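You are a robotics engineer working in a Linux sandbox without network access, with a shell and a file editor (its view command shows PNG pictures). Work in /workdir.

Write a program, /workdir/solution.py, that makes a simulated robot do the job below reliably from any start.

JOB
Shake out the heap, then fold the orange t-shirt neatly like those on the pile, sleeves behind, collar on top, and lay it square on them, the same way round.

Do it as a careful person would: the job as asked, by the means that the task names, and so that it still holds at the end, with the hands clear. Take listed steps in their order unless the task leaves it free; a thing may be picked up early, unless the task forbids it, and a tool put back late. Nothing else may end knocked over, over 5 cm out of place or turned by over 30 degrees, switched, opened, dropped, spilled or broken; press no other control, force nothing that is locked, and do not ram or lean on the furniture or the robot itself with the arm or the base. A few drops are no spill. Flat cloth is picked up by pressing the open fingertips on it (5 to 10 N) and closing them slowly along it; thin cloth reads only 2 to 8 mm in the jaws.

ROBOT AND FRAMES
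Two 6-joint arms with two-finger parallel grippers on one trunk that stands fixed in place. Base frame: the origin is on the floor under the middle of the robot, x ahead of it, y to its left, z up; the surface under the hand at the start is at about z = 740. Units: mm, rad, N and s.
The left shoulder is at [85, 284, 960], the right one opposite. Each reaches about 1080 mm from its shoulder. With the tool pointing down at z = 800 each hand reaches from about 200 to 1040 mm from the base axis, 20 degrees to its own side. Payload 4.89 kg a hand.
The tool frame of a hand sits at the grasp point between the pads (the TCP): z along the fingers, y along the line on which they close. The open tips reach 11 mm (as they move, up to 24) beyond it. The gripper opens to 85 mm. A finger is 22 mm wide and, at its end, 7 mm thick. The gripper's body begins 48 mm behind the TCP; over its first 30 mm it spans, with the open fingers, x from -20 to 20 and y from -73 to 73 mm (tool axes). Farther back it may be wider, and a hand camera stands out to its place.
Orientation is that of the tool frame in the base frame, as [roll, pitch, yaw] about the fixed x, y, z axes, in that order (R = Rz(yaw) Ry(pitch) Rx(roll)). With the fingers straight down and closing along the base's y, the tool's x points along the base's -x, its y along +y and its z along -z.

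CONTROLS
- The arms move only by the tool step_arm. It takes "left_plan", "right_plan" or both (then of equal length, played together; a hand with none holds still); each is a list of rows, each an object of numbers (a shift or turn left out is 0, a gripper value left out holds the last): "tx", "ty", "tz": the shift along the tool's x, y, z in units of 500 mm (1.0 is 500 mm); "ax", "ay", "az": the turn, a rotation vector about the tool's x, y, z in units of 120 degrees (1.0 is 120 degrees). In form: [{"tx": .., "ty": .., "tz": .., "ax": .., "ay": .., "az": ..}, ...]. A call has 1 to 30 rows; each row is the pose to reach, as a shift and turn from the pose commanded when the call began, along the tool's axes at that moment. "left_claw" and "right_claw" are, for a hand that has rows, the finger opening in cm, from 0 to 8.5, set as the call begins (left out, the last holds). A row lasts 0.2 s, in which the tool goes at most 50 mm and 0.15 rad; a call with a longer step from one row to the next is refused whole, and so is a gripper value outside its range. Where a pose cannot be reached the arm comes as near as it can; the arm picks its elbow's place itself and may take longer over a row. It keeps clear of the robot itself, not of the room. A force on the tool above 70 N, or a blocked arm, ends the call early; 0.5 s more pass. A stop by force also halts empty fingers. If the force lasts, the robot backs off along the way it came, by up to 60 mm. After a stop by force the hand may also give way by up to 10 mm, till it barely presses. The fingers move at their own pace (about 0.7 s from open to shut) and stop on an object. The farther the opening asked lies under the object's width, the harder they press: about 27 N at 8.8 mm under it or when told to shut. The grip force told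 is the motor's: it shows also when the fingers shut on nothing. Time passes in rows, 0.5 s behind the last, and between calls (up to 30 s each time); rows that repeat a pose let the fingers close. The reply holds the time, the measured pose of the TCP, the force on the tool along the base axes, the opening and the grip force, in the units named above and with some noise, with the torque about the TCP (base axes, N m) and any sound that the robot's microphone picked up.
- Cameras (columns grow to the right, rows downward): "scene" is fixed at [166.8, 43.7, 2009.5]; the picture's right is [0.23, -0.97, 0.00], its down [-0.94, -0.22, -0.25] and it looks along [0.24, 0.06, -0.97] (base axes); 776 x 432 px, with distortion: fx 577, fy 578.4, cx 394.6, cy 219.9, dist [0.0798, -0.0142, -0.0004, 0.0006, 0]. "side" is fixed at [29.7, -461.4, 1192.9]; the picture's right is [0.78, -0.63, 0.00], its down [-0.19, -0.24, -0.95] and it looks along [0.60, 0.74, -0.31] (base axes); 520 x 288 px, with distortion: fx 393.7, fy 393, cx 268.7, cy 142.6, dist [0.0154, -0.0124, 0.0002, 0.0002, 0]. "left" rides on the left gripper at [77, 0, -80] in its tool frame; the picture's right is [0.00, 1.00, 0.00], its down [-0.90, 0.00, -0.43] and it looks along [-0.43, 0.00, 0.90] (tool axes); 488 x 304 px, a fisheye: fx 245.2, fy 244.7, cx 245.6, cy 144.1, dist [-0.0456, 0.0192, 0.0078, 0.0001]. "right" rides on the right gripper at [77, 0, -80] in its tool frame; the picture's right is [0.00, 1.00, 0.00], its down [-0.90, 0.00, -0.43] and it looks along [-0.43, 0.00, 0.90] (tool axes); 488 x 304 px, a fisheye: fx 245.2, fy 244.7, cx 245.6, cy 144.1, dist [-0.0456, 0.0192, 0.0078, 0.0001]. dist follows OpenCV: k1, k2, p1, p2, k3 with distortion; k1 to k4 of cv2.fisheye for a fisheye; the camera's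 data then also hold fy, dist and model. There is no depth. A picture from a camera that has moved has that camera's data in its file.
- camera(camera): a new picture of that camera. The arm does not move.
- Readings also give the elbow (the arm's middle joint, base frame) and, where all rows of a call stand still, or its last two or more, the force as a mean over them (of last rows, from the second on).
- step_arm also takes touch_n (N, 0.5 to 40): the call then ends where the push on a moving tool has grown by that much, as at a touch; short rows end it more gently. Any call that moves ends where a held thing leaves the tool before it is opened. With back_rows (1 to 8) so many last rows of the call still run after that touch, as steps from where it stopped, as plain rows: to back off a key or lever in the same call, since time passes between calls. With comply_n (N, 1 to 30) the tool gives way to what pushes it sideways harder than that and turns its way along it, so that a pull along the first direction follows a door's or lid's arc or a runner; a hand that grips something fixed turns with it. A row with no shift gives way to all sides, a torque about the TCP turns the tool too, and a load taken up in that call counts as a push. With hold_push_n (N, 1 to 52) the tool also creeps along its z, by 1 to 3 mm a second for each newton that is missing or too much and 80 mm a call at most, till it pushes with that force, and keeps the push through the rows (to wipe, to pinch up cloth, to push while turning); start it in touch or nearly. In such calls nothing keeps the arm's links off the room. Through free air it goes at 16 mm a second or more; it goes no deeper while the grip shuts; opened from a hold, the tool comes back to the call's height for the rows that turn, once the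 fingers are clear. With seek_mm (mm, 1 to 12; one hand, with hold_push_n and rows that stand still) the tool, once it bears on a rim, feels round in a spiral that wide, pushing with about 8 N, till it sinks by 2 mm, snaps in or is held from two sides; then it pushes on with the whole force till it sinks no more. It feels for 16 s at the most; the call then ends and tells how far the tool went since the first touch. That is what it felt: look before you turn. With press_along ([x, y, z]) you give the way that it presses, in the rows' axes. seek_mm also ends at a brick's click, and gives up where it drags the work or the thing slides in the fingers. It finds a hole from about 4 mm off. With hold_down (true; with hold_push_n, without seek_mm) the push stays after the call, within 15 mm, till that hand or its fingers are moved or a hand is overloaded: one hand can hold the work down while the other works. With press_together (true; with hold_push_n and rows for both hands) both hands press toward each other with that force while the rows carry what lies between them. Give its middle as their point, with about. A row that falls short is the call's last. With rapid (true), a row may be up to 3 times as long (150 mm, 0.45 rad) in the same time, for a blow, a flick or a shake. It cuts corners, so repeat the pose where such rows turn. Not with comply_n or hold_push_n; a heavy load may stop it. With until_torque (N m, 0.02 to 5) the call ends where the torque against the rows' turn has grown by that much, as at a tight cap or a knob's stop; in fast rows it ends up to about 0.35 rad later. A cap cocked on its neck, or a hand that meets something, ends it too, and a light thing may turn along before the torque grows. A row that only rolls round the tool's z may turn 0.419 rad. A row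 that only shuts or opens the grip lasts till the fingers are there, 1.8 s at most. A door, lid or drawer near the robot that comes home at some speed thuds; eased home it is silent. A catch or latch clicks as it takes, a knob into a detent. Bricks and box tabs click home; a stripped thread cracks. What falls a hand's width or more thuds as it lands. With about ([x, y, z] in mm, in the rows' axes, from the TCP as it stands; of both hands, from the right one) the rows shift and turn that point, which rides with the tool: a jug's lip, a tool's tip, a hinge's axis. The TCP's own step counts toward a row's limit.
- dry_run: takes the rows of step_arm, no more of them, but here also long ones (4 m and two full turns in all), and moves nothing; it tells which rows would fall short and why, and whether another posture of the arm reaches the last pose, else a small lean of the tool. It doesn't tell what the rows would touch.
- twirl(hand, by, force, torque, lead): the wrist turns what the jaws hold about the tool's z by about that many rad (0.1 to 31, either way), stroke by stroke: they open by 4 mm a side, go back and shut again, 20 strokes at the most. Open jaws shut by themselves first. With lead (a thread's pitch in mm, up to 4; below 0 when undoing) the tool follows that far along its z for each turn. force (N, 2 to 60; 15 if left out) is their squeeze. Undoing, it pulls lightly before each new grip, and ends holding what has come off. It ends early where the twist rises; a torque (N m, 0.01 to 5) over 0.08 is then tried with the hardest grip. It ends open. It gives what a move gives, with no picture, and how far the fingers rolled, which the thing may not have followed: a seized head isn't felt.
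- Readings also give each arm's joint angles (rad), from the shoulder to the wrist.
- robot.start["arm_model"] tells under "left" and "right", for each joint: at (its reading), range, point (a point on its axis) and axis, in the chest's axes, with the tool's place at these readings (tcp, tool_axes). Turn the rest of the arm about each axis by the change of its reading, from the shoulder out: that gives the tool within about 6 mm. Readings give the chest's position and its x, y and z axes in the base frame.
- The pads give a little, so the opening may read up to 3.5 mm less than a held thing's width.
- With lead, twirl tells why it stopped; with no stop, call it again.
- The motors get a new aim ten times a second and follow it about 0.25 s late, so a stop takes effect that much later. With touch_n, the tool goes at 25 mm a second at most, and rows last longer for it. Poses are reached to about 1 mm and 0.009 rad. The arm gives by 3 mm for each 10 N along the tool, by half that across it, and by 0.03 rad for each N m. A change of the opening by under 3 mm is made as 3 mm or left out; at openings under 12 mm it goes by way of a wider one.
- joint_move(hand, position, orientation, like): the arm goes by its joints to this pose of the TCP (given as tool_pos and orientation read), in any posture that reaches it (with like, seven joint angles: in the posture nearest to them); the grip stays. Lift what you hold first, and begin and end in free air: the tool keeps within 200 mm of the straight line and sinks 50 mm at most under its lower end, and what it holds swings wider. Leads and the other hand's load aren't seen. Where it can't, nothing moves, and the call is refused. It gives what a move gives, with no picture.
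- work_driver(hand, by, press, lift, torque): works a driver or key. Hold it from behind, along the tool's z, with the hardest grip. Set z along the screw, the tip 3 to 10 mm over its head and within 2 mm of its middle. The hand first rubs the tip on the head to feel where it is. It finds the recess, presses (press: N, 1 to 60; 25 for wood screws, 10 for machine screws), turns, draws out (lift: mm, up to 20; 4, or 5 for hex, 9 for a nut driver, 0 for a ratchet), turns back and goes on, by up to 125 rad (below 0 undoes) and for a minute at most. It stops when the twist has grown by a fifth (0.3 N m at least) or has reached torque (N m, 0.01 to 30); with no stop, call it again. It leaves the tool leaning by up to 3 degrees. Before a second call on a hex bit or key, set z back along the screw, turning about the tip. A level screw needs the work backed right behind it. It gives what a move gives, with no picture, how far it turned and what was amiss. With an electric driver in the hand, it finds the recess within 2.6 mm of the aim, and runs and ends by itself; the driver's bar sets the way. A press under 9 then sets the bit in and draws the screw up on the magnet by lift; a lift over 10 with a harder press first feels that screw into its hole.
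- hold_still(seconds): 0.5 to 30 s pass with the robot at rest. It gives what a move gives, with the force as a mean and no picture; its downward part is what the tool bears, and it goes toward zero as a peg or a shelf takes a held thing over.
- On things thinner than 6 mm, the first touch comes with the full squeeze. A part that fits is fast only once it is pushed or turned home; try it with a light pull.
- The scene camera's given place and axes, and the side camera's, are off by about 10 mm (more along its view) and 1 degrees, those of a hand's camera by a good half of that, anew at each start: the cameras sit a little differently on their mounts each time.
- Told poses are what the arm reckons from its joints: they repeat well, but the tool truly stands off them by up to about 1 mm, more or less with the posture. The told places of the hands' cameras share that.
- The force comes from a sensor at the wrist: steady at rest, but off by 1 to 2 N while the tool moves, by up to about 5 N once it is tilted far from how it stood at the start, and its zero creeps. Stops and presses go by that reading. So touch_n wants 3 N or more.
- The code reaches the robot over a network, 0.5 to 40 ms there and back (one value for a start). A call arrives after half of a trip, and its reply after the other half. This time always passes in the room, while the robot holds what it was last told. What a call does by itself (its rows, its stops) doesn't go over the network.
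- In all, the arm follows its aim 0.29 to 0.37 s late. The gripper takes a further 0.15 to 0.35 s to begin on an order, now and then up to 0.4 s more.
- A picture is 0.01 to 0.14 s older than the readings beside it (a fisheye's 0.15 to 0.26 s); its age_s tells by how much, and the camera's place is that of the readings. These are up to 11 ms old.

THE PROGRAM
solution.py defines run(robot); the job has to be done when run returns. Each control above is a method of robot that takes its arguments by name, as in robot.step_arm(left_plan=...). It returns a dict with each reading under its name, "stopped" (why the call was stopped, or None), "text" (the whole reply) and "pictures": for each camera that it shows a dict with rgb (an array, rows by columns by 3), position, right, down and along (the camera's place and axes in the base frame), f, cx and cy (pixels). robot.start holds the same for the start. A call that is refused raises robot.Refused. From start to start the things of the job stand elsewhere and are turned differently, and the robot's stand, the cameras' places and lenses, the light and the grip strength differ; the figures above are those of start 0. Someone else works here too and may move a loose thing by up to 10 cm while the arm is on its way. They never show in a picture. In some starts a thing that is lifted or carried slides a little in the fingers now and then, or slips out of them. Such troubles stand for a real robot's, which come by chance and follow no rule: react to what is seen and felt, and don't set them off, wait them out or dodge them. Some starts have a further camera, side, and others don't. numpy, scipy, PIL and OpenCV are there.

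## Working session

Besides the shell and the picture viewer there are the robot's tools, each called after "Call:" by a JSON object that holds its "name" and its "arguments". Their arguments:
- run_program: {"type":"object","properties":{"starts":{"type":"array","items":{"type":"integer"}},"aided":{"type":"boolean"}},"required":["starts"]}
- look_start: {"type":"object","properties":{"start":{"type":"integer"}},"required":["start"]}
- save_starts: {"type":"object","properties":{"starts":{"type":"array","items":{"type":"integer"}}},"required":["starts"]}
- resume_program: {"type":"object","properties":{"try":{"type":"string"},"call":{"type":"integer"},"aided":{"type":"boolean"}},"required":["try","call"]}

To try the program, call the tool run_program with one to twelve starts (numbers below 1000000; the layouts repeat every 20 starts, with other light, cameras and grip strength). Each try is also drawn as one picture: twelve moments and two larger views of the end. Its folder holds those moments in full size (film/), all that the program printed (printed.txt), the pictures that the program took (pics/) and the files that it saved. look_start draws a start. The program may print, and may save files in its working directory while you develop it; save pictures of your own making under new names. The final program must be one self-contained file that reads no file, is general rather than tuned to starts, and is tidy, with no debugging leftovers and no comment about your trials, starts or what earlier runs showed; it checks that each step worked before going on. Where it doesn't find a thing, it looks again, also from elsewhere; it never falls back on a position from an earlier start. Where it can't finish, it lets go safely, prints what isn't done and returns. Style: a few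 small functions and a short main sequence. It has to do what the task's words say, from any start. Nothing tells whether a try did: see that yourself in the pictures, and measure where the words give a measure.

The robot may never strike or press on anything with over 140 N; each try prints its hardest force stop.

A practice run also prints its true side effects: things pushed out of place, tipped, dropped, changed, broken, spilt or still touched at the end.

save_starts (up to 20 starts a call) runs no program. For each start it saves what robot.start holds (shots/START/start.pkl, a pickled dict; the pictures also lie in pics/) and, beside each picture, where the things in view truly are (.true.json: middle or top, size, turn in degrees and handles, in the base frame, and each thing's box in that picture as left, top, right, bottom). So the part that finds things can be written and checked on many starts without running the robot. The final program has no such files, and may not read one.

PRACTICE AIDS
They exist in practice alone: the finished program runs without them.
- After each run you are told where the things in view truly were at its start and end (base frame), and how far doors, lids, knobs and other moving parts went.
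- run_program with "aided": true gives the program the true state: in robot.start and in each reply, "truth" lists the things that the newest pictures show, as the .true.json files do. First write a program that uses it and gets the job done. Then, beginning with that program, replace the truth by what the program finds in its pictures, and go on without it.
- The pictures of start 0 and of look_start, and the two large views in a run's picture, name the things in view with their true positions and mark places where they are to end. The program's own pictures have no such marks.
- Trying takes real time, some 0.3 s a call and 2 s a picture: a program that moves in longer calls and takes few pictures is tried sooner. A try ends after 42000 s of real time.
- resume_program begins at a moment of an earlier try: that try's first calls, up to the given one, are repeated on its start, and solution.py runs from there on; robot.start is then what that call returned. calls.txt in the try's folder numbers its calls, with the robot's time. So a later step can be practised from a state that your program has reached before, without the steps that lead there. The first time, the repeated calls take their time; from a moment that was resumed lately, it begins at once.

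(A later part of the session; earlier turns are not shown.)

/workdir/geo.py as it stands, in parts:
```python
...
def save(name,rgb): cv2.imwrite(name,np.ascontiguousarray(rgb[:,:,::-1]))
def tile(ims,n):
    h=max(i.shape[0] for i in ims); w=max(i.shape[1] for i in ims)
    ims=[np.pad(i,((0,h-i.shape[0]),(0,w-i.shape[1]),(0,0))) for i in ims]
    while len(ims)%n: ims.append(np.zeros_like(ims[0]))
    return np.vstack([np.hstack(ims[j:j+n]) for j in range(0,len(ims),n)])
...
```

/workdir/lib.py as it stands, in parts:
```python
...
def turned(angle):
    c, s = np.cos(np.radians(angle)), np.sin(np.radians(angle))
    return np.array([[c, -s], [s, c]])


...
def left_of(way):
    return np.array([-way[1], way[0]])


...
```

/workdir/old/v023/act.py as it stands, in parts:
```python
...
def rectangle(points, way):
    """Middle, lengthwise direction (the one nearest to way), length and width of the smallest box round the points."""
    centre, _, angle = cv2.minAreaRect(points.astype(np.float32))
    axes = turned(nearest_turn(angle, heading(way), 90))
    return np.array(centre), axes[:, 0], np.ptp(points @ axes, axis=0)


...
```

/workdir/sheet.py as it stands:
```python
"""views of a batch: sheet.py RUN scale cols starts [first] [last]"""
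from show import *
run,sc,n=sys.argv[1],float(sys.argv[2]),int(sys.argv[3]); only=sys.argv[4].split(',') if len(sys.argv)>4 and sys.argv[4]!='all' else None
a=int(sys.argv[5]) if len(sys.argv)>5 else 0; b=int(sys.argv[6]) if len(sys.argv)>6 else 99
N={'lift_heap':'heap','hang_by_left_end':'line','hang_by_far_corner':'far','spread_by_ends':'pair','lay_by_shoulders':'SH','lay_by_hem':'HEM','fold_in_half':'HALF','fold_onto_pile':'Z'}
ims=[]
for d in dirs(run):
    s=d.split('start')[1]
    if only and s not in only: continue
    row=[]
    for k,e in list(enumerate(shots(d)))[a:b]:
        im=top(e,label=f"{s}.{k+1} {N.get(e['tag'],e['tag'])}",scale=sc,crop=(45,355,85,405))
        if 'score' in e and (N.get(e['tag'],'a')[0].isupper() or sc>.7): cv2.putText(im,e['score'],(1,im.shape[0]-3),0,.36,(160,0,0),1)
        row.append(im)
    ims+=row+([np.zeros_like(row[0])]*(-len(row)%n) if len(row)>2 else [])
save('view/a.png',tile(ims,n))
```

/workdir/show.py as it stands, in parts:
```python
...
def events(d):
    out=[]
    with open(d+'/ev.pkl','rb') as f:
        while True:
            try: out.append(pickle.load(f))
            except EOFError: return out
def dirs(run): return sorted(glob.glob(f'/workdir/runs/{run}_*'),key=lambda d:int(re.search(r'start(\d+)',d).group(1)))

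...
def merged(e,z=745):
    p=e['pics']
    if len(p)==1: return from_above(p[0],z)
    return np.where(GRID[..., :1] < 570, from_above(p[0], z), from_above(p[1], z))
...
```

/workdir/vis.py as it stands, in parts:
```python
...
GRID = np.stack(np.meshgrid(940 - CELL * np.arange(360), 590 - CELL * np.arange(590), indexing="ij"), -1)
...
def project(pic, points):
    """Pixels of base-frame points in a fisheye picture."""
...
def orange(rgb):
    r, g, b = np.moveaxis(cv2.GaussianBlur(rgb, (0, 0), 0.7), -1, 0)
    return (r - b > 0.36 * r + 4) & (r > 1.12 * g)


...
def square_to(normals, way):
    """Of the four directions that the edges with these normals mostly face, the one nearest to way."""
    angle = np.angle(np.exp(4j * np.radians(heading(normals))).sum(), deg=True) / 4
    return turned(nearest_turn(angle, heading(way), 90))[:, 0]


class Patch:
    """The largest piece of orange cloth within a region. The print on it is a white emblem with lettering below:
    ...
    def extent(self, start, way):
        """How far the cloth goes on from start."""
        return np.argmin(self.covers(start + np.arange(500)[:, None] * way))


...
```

View /workdir/view/e.png

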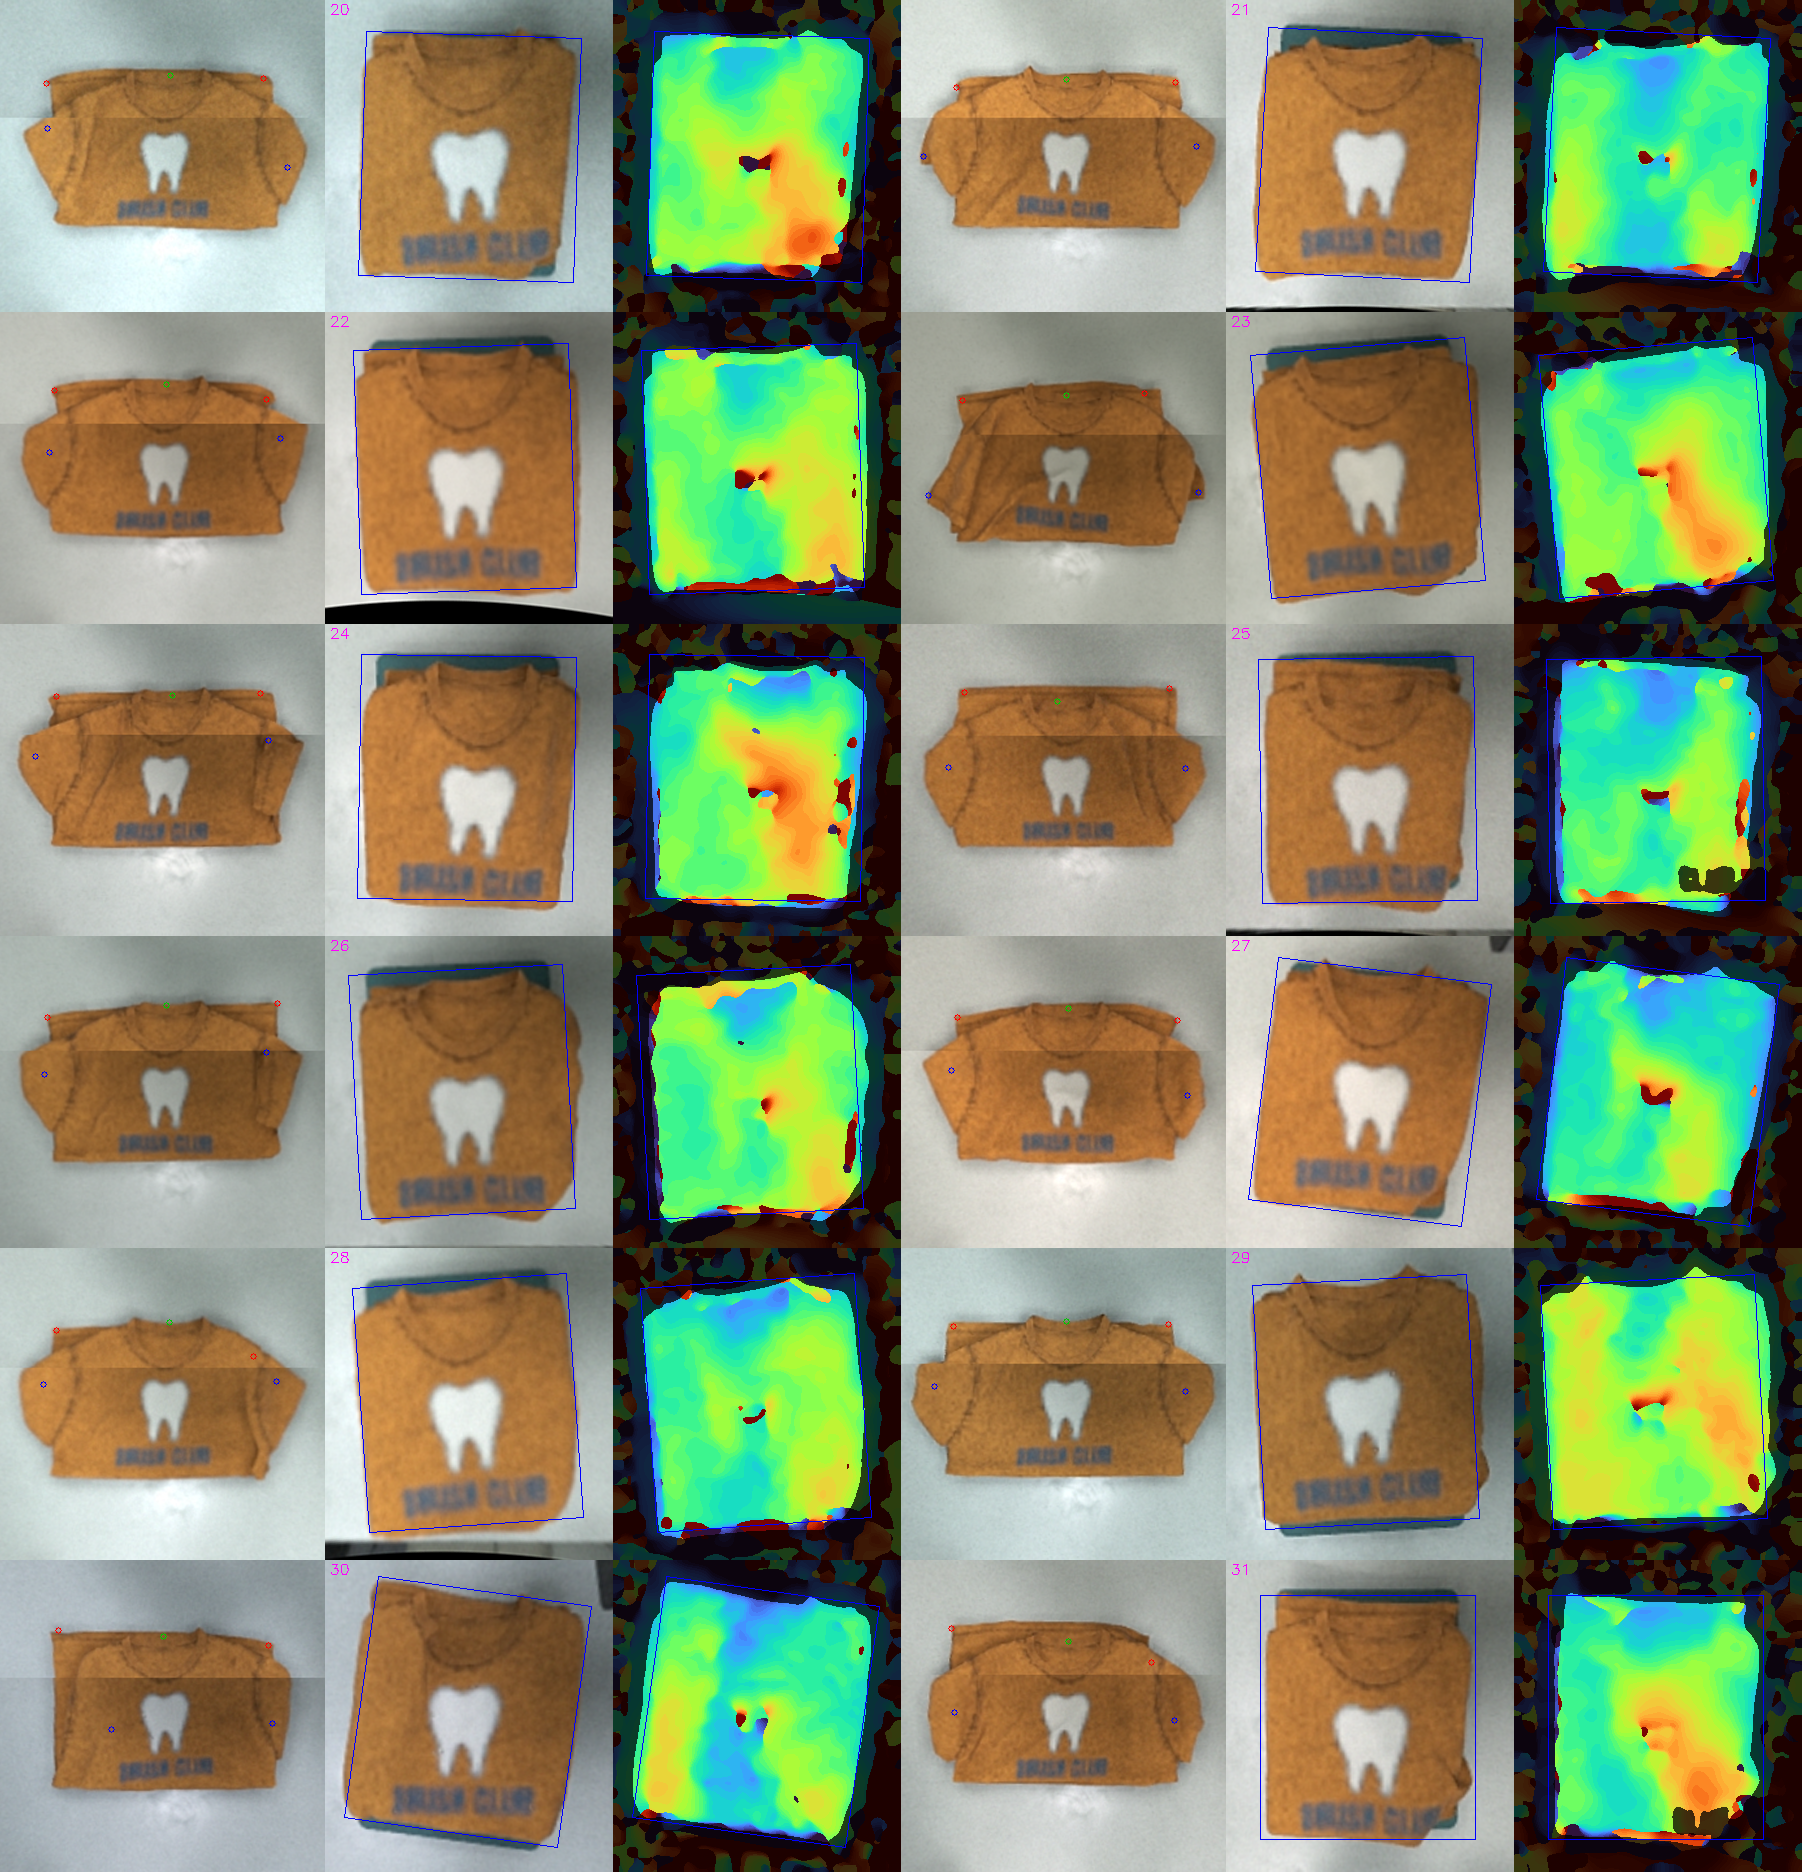

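```bash
cd /workdir && cat > laid.py <<'EOF'
"""laid and patted pictures, zoomed"""
from show import *
ims=[]
only=sys.argv[2].split(',') if len(sys.argv)>2 else None
for d in dirs(sys.argv[1]):
    s=d.split('start')[1]
    if only and s not in only: continue
    ev=events(d); ls=[k for k,e in enumerate(ev) if e['tag']=='laid']
    for k in ls:
        e=ev[k]; end=[x for x in ev[k+1:] if x['tag'] in('end','laid')][0]
        t=max([t for t in e['things'] if t['name'].startswith('folded')],key=lambda t:t['centre'][2]); c0=np.array(t['centre'][:2]); w=turned(t['yaw']+90)[:,0]
        a,b=np.mgrid[150:-150:-1.,140:-140:-1.]; G=c0+a[...,None]*w+b[...,None]*left_of(w)
        for x in (e,end if end['tag']=='end' else None):
            if x is None: ims.append(np.zeros_like(ims[-1])); continue
            p=x['raw'][0]; im=cv2.remap(np.ascontiguousarray(p['rgb']),project(p,np.dstack([G,np.full(G.shape[:2],830.)])).astype(np.float32),None,cv2.INTER_CUBIC)
            cv2.rectangle(im,(33,28),(247,272),(0,0,255),1); cv2.putText(im,f"{s} {x['tag']} {x['truth']['top_z']-810:.0f}",(4,14),0,.5,(255,0,255),1); ims.append(im)
ims+=[np.zeros_like(ims[0])]*(-len(ims)%6)
save('view/l.png',tile(ims,6))
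EOF
python laid.py 027
```

```text
(no output)
```

View /workdir/view/l.png

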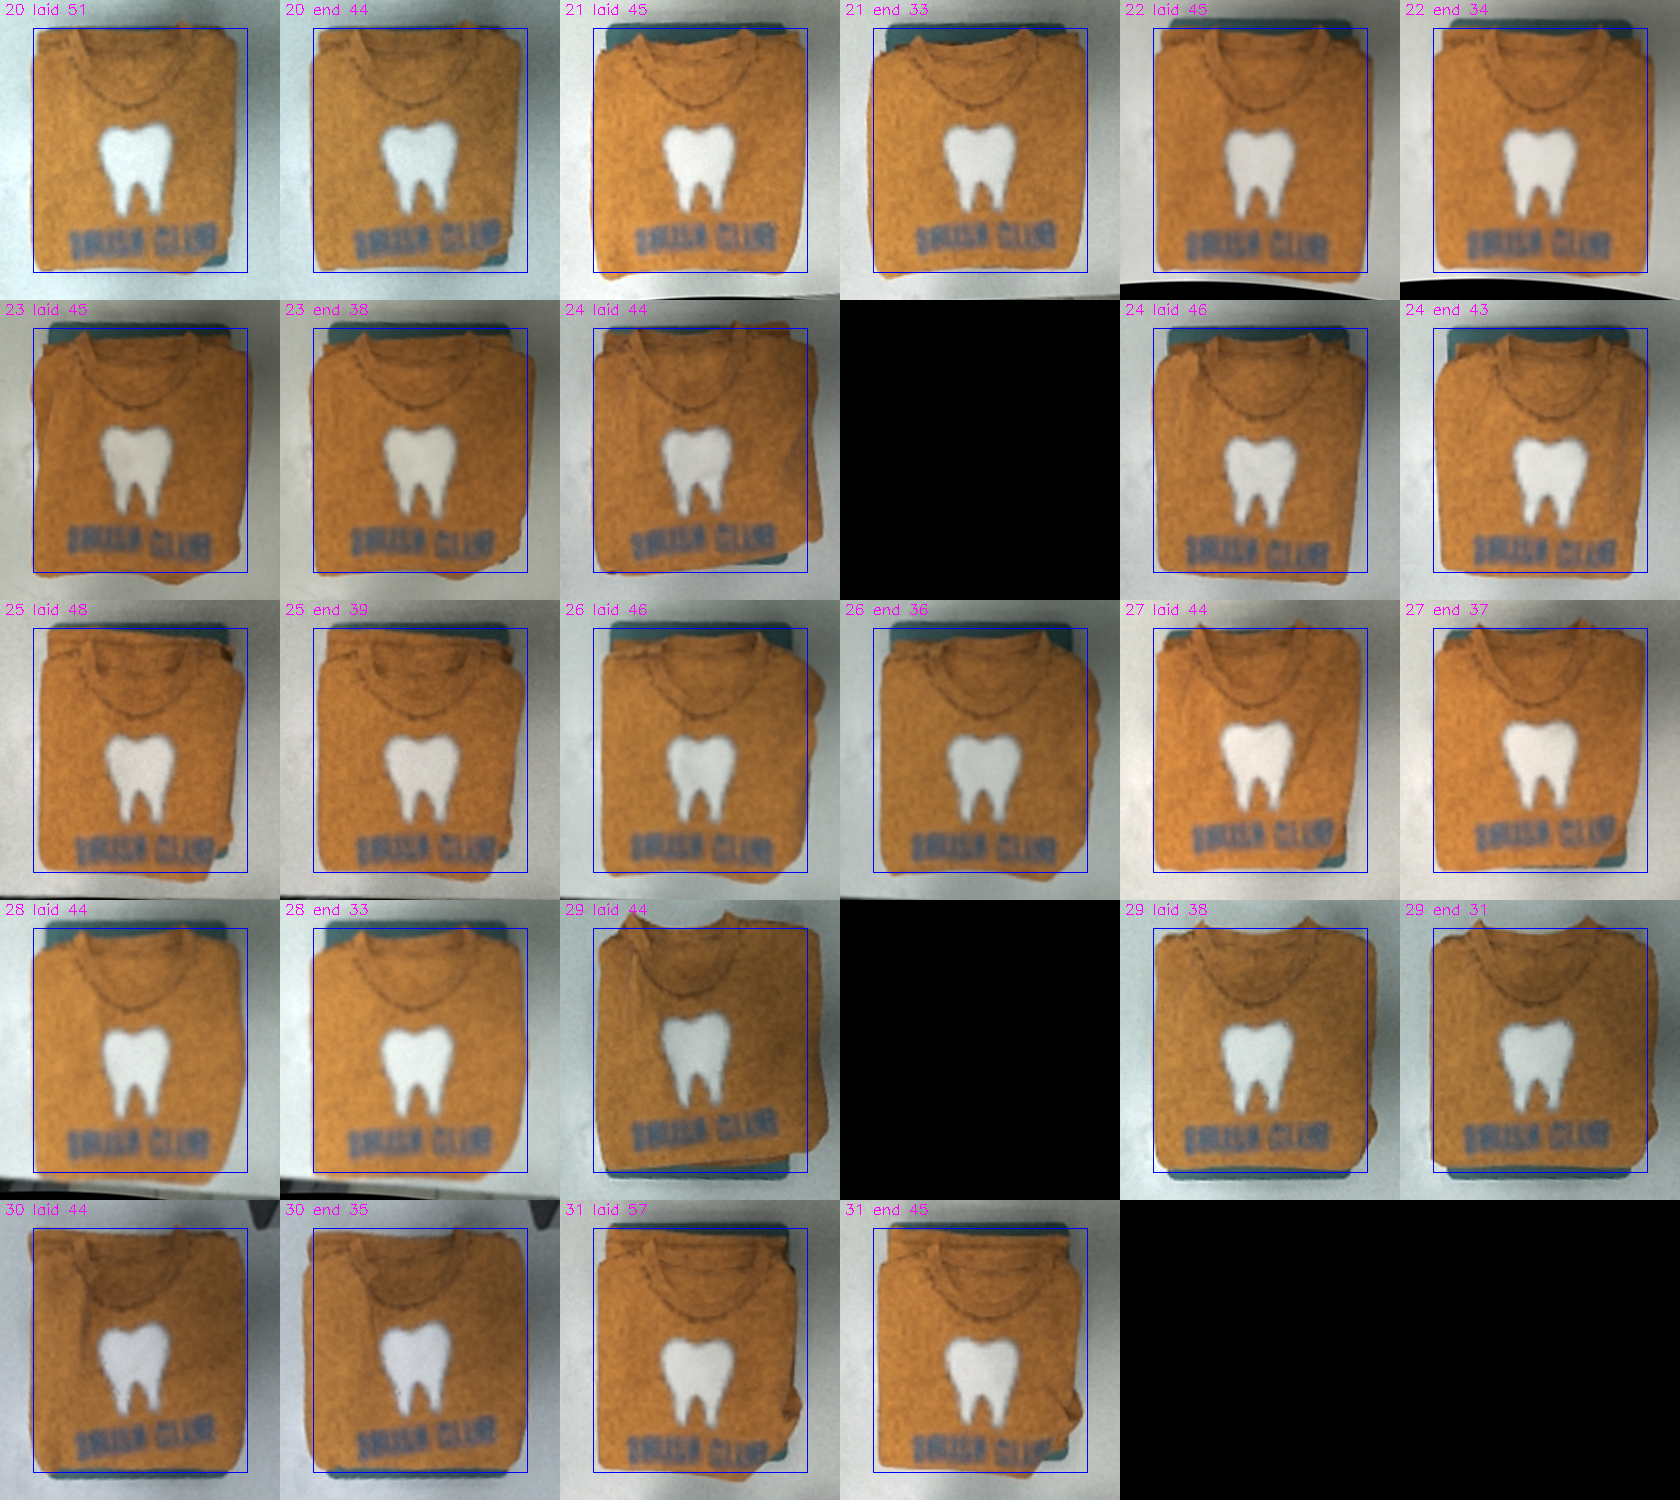

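```bash
cd /workdir && python laid.py 026 && python ends.py 026
```

```text
   0 seen far/near/left/right -7 5 -1 19 h50/95 [22. 30.] top 36 corners [[-116 -117] [103 -112] [101 102] [-127 99]] neck [110. -21.] own [[101 74] [91 -29] [-43 -33] [7 -17]]
   6 seen far/near/left/right -1 7 -3 19 h50/95 [18. 26.] top 34 corners [[-123 91] [-125 -90] [91 -127] [112 89]] neck [117.  -6.] own [[109 35] [92 -19] [14 -5] [20 -40]]
  12 seen far/near/left/right -6 4 1 9 h50/95 [20. 29.] top 35 corners [[-122 102] [-124 -90] [104 -106] [118 99]] neck [109.   6.] own [[113 82] [91 -23] [15 8] [-5 -33]]
  15 seen far/near/left/right -1 -1 -1 16 h50/95 [18. 28.] top 30 corners [[-123 97] [-99 -124] [123 -109] [117 102]] neck [110.   4.] own [[116 39] [111 -49] [10 5] [14 -43]]
  17 seen far/near/left/right 6 -2 3 7 h50/95 [23. 30.] top 31 corners [[-111 105] [-113 -102] [108 -108] [121 106]] neck [113.   6.] own [[124 54] [96 -52] [33 -11] [-1 -34]]
  18 seen far/near/left/right -3 4 1 6 h50/95 [20. 29.] top 30 corners [[-119 102] [-123 -89] [107 -111] [121 101]] neck [97. -9.] own [[100 60] [108 -46] [-13 -2] [16 -30]]
  19 seen far/near/left/right -1 2 4 4 h50/95 [20. 30.] top 35 corners [[-114 102] [-115 -90] [108 -103] [123 97]] neck [105.   6.] own [[112 34] [97 -40] [9 4] [-20 -20]]
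```

View /workdir/view/l.png

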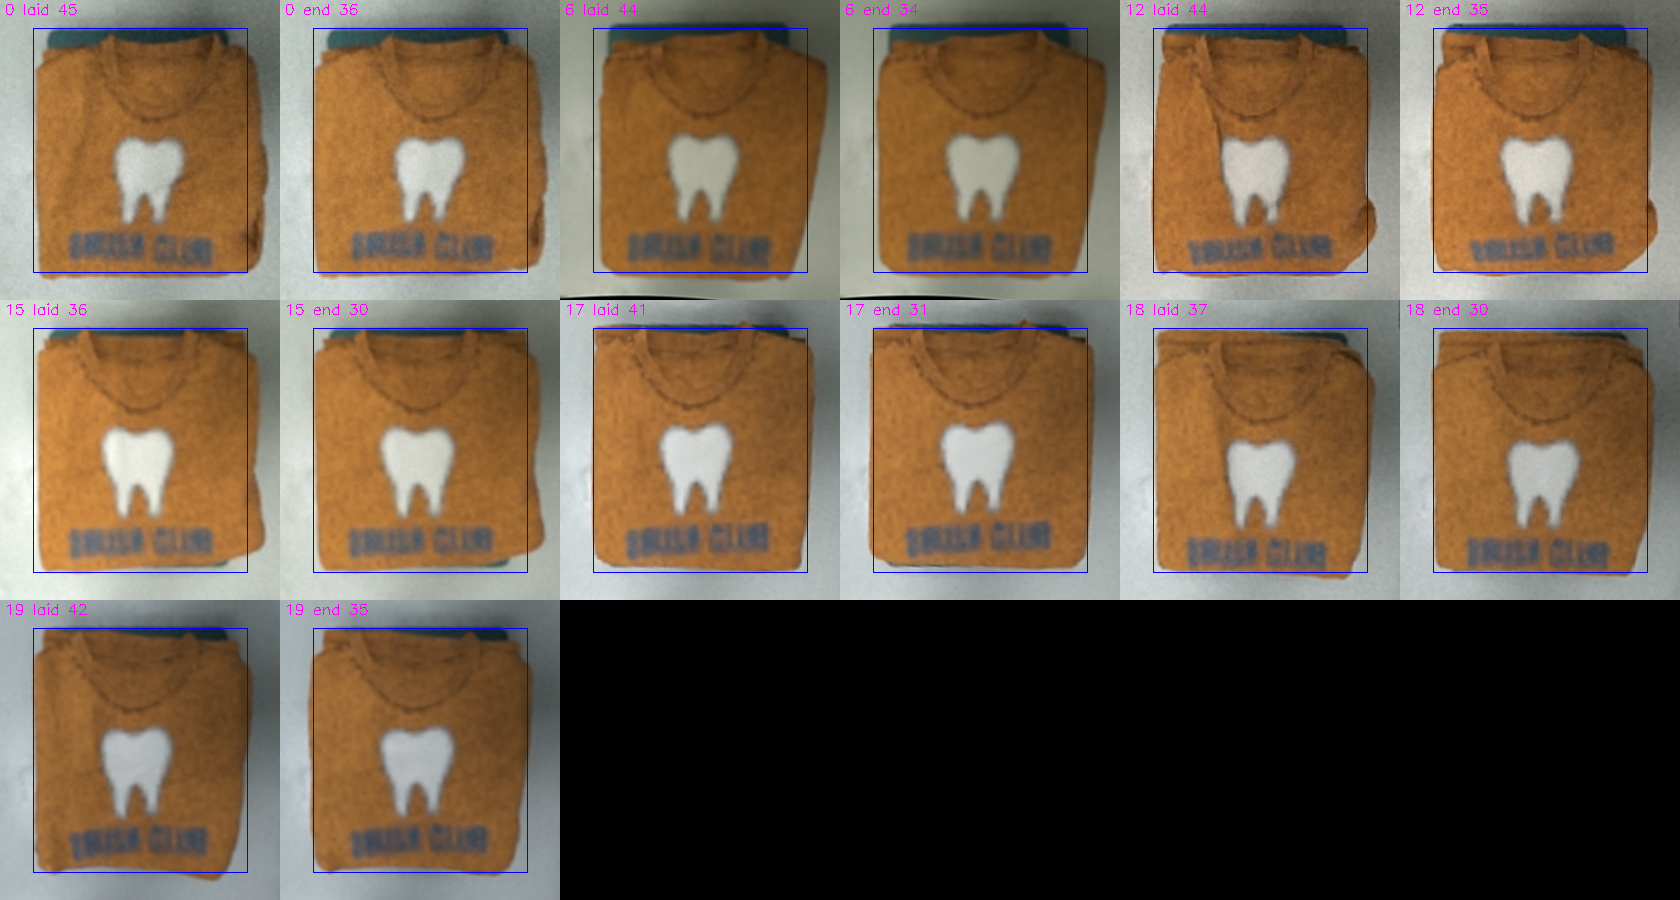

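```bash
cd /workdir && cat > edges.py <<'EOF'
"""edge profiles of laid packets in the pile's true frame"""
from show import *
for run in sys.argv[1:]:
  T=[]
  for d in dirs(run):
    s=d.split('start')[1]; ev=events(d); ls=[k for k,e in enumerate(ev) if e['tag']=='laid']
    for k in ls:
        e=ev[k]; end=[x for x in ev[k+1:] if x['tag'] in('end','laid')][0]; x=end if end['tag']=='end' else e
        t=max([t for t in e['things'] if t['name'].startswith('folded')],key=lambda t:t['centre'][2]); c0=np.array(t['centre'][:2]); w=turned(t['yaw']+90)[:,0]
        a,b=np.mgrid[150:-150:-1.,140:-140:-1.]; G=c0+a[...,None]*w+b[...,None]*left_of(w)
        p=x['raw'][0]; im=cv2.remap(np.ascontiguousarray(p['rgb']),project(p,np.dstack([G,np.full(G.shape[:2],828.)])).astype(np.float32),None,cv2.INTER_CUBIC)
        m=ndimage.binary_fill_holes(ndimage.binary_closing(orange(im.astype(np.float32)),iterations=4))
        R=[-b[150-v][m[150-v]].min()-107.5 for v in (-95,-70,-35,0,40,80)]; L=[b[150-v][m[150-v]].max()-107.5 for v in (-95,0,80)]
        Nr=[-a[:,140-u][m[:,140-u]].min()-122 for u in (80,0,-70)]; F=[a[:,140-u][m[:,140-u]].max()-122 for u in (80,0,-80)]
        row=R+L+Nr+F+[x['truth']['top_z']-810]; T.append(row)
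        z=[q for q in ev[:k] if q['tag']=='fold_onto_pile'][-1]; v=Patch(merged(z),GRID[...,1]>-215); up=square_to(v.outward[v.edge[:,0]<v.emblem[0]-70],np.array([1,0]))
        fl=[v.extent(v.emblem+q*up,-left_of(up)) for q in (-85,-40,0,40,80)]
        f=lambda r:' '.join('%3d'%round(q) for q in r)
        print(f"{s:>3} x{c0[0]:.0f} yaw{t['yaw']+90:3.0f} R {f(R)} | L {f(L)} | near {f(Nr)} | far {f(F)} | top {row[-1]:.0f} flank {f(fl)}", '' if x is end else 'unpatted')
  T=np.array(T); print('mean',T.mean(0).round().astype(int)); print('sd  ',T.std(0).round().astype(int))
EOF
python edges.py 026 027
```

```text
  0 x469 yaw -2 R  14  16  18  16  14   8 | L  -2  -2  -4 | near   3   2  -1 | far -20 -15 -13 | top 36 flank 165 173 180 184 186 
  6 x440 yaw  2 R  -6  -2   4   8  16  16 | L  -6  -6  -8 | near   2   4   4 | far -12  -8 -17 | top 34 flank 179 202 218 221 195 
 12 x451 yaw  0 R   0   8   0   2   2   4 | L  -2   0  -4 | near  -1   0   0 | far  -6 -11 -18 | top 35 flank 167 183 210 224 187 
 15 x466 yaw -1 R  12  14   8   6  12  10 | L  -6  -4  -2 | near  -2  -6  -9 | far -10  -8  -4 | top 30 flank 181 193 212 227 178 
 17 x478 yaw  5 R  -2   0   2   4   6   6 | L   2   2   2 | near  -8  -7  -4 | far   1  -5  -7 | top 31 flank 175 183 198 210 184 
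 18 x490 yaw  8 R -10  -2   2   4   4  -2 | L  -4  -2  -2 | near  -2  -1   3 | far  -3  -4 -11 | top 30 flank 180 201 229 215 189 
 19 x483 yaw  7 R -12 -10  -4   0   2   2 | L  -2   2   0 | near  -4  -5   1 | far  -2  -8 -13 | top 35 flank 174 215 231 223 164 
mean [ -1   4   4   6   8   6  -3  -1  -2  -2  -2  -1  -7  -8 -12  33]
sd   [10  9  7  5  5  5  3  3  3  3  4  4  7  3  5  2]
 20 x469 yaw -2 R -22 -18 -14 -12 -10  -8 | L  -2   0   2 | near  -5  -7 -18 | far  -2  -3  -2 | top 44 flank 175 200 214 209 183 
 21 x439 yaw -3 R -10  -6  -4  -2   0  -2 | L   0   4   0 | near   3  -5  -4 | far -17 -14  -6 | top 33 flank 178 209 228 224 177 
 22 x437 yaw  2 R   0   2   4   6   6   6 | L  -4   0  -2 | near  -5  -2   3 | far   1  -6 -11 | top 34 flank 181 193 207 218 189 
 23 x456 yaw  5 R  -8  -6   2   4   6   8 | L  -2   0   0 | near   3  -2  -6 | far -14  -9  -6 | top 38 flank 177 210 211 194 154 
 24 x458 yaw -1 R  -8  14  10   6   6   8 | L  -2   0   0 | near   1  -3 -17 | far  -6  -5   7 | top 44 flank 158 177 207 196 163 unpatted
 24 x458 yaw -1 R -14 -12  -8  -4   0   2 | L -10  -4 -10 | near  -1   5   6 | far -16 -14 -13 | top 43 flank 177 179 194 209 186 
 25 x438 yaw  1 R -22 -18 -16 -12  -6 -12 | L  -6  -6  -8 | near  -1   1   0 | far   0  -5 -15 | top 39 flank 165 188 212 209 171 
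 26 x440 yaw  3 R  -6   0   4   8  10   2 | L  -8  -8 -10 | near   2  -2   7 | far -13 -10 -20 | top 36 flank 176 182 196 209 178 
 27 x472 yaw -7 R -22 -20 -10  -8  -6  -2 | L  -2   0  -2 | near  -1  -6 -16 | far -10  -4  -2 | top 37 flank 167 202 212 208 176 
 28 x421 yaw  4 R -14  -8  -4  -2  -4  -6 | L   0   0   0 | near   7   4   0 | far -15  -9 -13 | top 33 flank 162 183 202 214 162 
 29 x530 yaw  4 R   8  20  16  10  14  12 | L  -8  -4  -8 | near  -4  -7 -11 | far  -1   1   6 | top 44 flank 181 219 221 226 187 unpatted
 29 x530 yaw  3 R  -2   8   6   6  10   8 | L   0   2   2 | near  -6  -7  -5 | far  -8  -6  -4 | top 31 flank 180 200 224 228 189 
 30 x520 yaw -8 R  -8  -2   0   0  -2  -4 | L   4   8   6 | near  -6  -4  -5 | far  -4 -10  -5 | top 35 flank 171 182 190 192 183 
 31 x451 yaw  0 R -22  -8 -14 -12  -8 -12 | L  -6  -6  -6 | near  -5   0 -30 | far   1  -7  -7 | top 45 flank 173 199 212 204 173 
mean [-11  -4  -2  -1   1   0  -3  -1  -3  -1  -2  -7  -7  -7  -6  38]
sd   [ 9 11  9  8  7  7  4  4  5  4  4 10  6  4  7  5]
```

```bash
cd /workdir && python sheet.py 027 0.55 8 23,25,27 && grep -h "VIEW\|SETB" runs/027*start23/log.txt runs/027*start25/log.txt runs/027*start27/log.txt | grep -v "hang_by_left\|lift_heap\|spread_by" | cut -c1-150; grep -n -B14 -A12 -m1 "SHORT" runs/027_start23/log.txt | grep -v "^[0-9]*-  *C" | cut -c1-220
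```

```text
VIEW 5 t131 lay_by_shoulders c76 s76 l16 d0 h0 A103 P0.0 L491 turn134 
VIEW 6 t163 lay_by_hem c0 s0 l0 d0 h51 A118 P6.4 L424 turn85 (-7, [0, 139, 161], [0, 155, 159], [78, 340])
SETBACK the fingers caught too little cloth
VIEW 7 t190 lay_by_shoulders c0 s0 l0 d0 h50 A117 P6.5 L422 turn85 (-6, [0, 140, 165], [0, 151, 156], [77, 340])
SETBACK an arm stopped short
VIEW 8 t208 lay_by_hem c0 s0 l0 d0 h50 A116 P6.5 L421 turn85 (-6, [0, 139, 162], [0, 151, 153], [78, 339])
SETBACK the fingers caught too little cloth
VIEW 9 t238 lay_by_shoulders c0 s0 l0 d0 h48 A117 P6.4 L425 turn86 (-5, [0, 140, 160], [0, 151, 153], [78, 341])
SETBACK an arm stopped short
VIEW 10 t256 lay_by_hem c0 s0 l0 d0 h48 A117 P6.4 L424 turn86 (-6, [0, 140, 163], [0, 153, 157], [78, 341])
SETBACK the fingers caught too little cloth
VIEW 11 t285 hang_by_far_corner c0 s0 l0 d0 h48 A116 P6.4 L423 turn86 (-6, [0, 138, 165], [0, 151, 153], [77, 342])
VIEW 13 t339 lay_by_shoulders c88 s85 l9 d0 h0 A99 P5.8 L502 turn50 (0, [79, 80, 82], [82, 163, 207], [175, 17])
VIEW 14 t373 fold_in_half c84 s70 l0 d88 h90 A145 P7.4 L489 turn-0 (1, [342, 346, 350], [113, 115, 111], [169, 170])
VIEW 15 t399 fold_onto_pile c69 s38 l0 d0 h0 A86 P7.3 L383 turn4 (-1, [109, 110, 116], [122, 133, 133], [188, 183])
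VIEW 4 t101 hang_by_far_corner c4 s0 l27 d0 h0 A68 P0.0 L515 turn170 
VIEW 6 t156 hang_by_far_corner c0 s41 l0 d0 h0 A79 P0.0 L511 turn127 
VIEW 9 t243 lay_by_shoulders c80 s90 l13 d0 h0 A102 P0.0 L514 turn133 
VIEW 10 t282 hang_by_far_corner c1 s0 l0 d17 h0 A127 P5.8 L442 turn-115 
VIEW 12 t345 hang_by_far_corner c64 s0 l0 d0 h0 A83 P0.5 L507 turn-29 
VIEW 14 t404 hang_by_far_corner c4 s28 l1 d0 h0 A81 P0.0 L506 turn157 
SETBACK the fingers caught too little cloth
VIEW 16 t459 hang_by_far_corner c46 s5 l0 d0 h0 A73 P6.3 L452 turn81 (-23, [79, 107, 110], [111, 123, 61], [111, 331])
VIEW 19 t542 lay_by_shoulders c89 s76 l19 d0 h0 A95 P0.0 L478 turn-142 
VIEW 20 t578 hang_by_far_corner c1 s2 l0 d19 h0 A121 P4.3 L427 turn-113 
VIEW 22 t630 lay_by_shoulders c59 s76 l9 d0 h0 A94 P5.7 L509 turn46 (-1, [73, 73, 74], [82, 154, 195], [173, 18])
VIEW 23 t663 lay_by_hem c81 s76 l2 d49 h48 A131 P7.1 L482 turn-2 (-4, [295, 332, 338], [105, 120, 110], [126, 171])
VIEW 24 t694 lay_by_shoulders c91 s86 l11 d46 h54 A134 P6.5 L478 turn2 (2, [270, 339, 349], [105, 126, 111], [115, 166])
VIEW 25 t728 lay_by_hem c52 s79 l4 d65 h89 A137 P6.7 L475 turn-8 (-6, [356, 359, 362], [102, 103, 87], [173, 139])
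VIEW 26 t761 lay_by_hem c82 s92 l18 d48 h84 A150 P7.7 L485 turn-0 (-1, [357, 353, 353], [108, 112, 104], [186, 180])
VIEW 27 t790 fold_in_half c92 s90 l26 d92 h92 A155 P7.6 L493 turn2 (2, [358, 355, 356], [104, 113, 98], [171, 196])
VIEW 28 t817 fold_onto_pile c46 s4 l9 d0 h0 A92 P7.9 L386 turn10 (1, [100, 101, 102], [145, 146, 143], [179, 165])
VIEW 4 t100 lay_by_shoulders c72 s85 l43 d0 h0 A116 P0.0 L511 turn-141 
VIEW 5 t136 hang_by_far_corner c0 s8 l0 d26 h0 A131 P5.5 L459 turn-119 
VIEW 7 t190 lay_by_shoulders c64 s71 l5 d0 h0 A90 P5.2 L510 turn48 (0, [64, 62, 62], [72, 156, 193], [0, 0])
VIEW 8 t220 lay_by_hem c43 s72 l3 d43 h51 A137 P6.6 L488 turn-6 (-8, [324, 342, 341], [101, 108, 96], [133, 155])
VIEW 9 t252 fold_in_half c77 s89 l29 d68 h86 A154 P7.7 L497 turn-2 (0, [336, 342, 344], [113, 121, 114], [162, 167])
VIEW 10 t279 fold_onto_pile c58 s31 l10 d0 h0 A89 P7.6 L392 turn6 (0, [101, 106, 104], [130, 139, 139], [166, 173])
251-[1552.6s t=188.6] camera  | l [480, 360, 1200, 0, 0, 0] F[0.0, 0.0, 0.9] w85.1 | r [469, 90, 1129, 0, -12, 0] F[-0.1, -0.4, 0.0] w84.7
253-[1553.5s t=190.1] step 3 85 {'rapid': True}  | l [480, 359, 1200, 0, 0, 0] F[-0.1, 0.5, 0.5] w85.1 | r [640, 90, 1100, 0, 0, 0] F[-0.2, -0.4, 0.6] w84.7
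255-[1554.0s t=190.1] camera  | l [480, 359, 1200, 0, 0, 0] F[-0.1, 0.5, 0.5] w85.1 | r [640, 90, 1100, 0, 0, 0] F[-0.2, -0.4, 0.6] w84.7
257-VIEW 7 t190 lay_by_shoulders c0 s0 l0 d0 h50 A117 P6.5 L422 turn85 (-6, [0, 140, 165], [0, 151, 156], [77, 340])
258-[1555.8s t=192.6] step 4 None {'rapid': True}  | l [480, 360, 1199, 0, 0, 0] F[0.7, 0.1, -0.2] w85.1 | r [481, -300, 1149, 0, 0, 0] F[-0.2, -0.4, 0.3] w84.7
260-[1557.4s t=194.9] step 7 28 {'rapid': True}  | l [397, 393, 812, 85, 0, 0] F[0.5, 0.0, 0.5] w27.7 | r [482, -299, 1149, 0, 0, 0] F[-0.4, -0.2, 0.8] w84.7
262-[1559.8s t=198.3] step 11 28 {'rapid': True}  | l [397, 393, 812, 85, 0, 0] F[0.1, 0.4, 0.7] w27.7 | r [574, 337, 862, 85, 0, 0] F[-0.1, -0.2, 0.4] w28.5
264:SHORT [[576.0, 389.0, 812.0, 85.0, 0.0, 0.0]] t_wrist_torque: [0.01, -0.01, 0.0] right_grip_width: 28.5 right_finger_force: 0.0 right_joint angles: [0.827, 1.379, 0.0, 0.031, 1.415, 1.571, -0.654] right_elbow: [337.0
265-SETBACK an arm stopped short
266-[1560.6s t=199.6] step 1 40 {}  | l [397, 393, 812, 85, 0, 0] F[0.2, 0.4, 0.5] w40.7 | r [574, 337, 862, 85, 0, 0] F[0.3, -0.2, 0.4] w28.5
268-[1562.2s t=201.4] step 6 None {'rapid': True}  | l [480, 360, 1200, 0, 0, 0] F[0.2, 0.5, 0.6] w40.7 | r [575, 337, 862, 85, 0, 0] F[0.1, -0.5, 0.4] w28.5
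270-[1563.1s t=202.9] step 1 40 {}  | l [480, 360, 1200, 0, 0, 0] F[0.1, 0.4, 0.4] w40.7 | r [575, 337, 861, 85, 0, 0] F[-0.1, 0.1, 0.6] w40.3
272-[1564.3s t=203.9] step 8 None {'rapid': True}  | l [480, 360, 1200, 0, 0, 0] F[0.2, 0.5, -0.1] w40.7 | r [573, 335, 884, 85, 0, 1] F[0.6, -0.1, 0.1] w40.3
274-SHORT [[480.0, -300.0, 1150.0, 0.0, 0.0, 0.0]] rque: [0.01, 0.09, 0.0] right_grip_width: 40.3 right_finger_force: 0.0 right_joint angles: [0.826, 1.349, 0.0, 0.04, 1.401, 1.566, -0.658] right_elbow: [336.1, -111.0, 1
275-[1566.4s t=207.0] step 6 85 {'rapid': True}  | l [480, 360, 1200, 0, 0, 0] F[0.5, 0.3, 0.4] w85.1 | r [468, 90, 1129, 0, -12, 0] F[-0.4, -0.7, 0.5] w85.1
```

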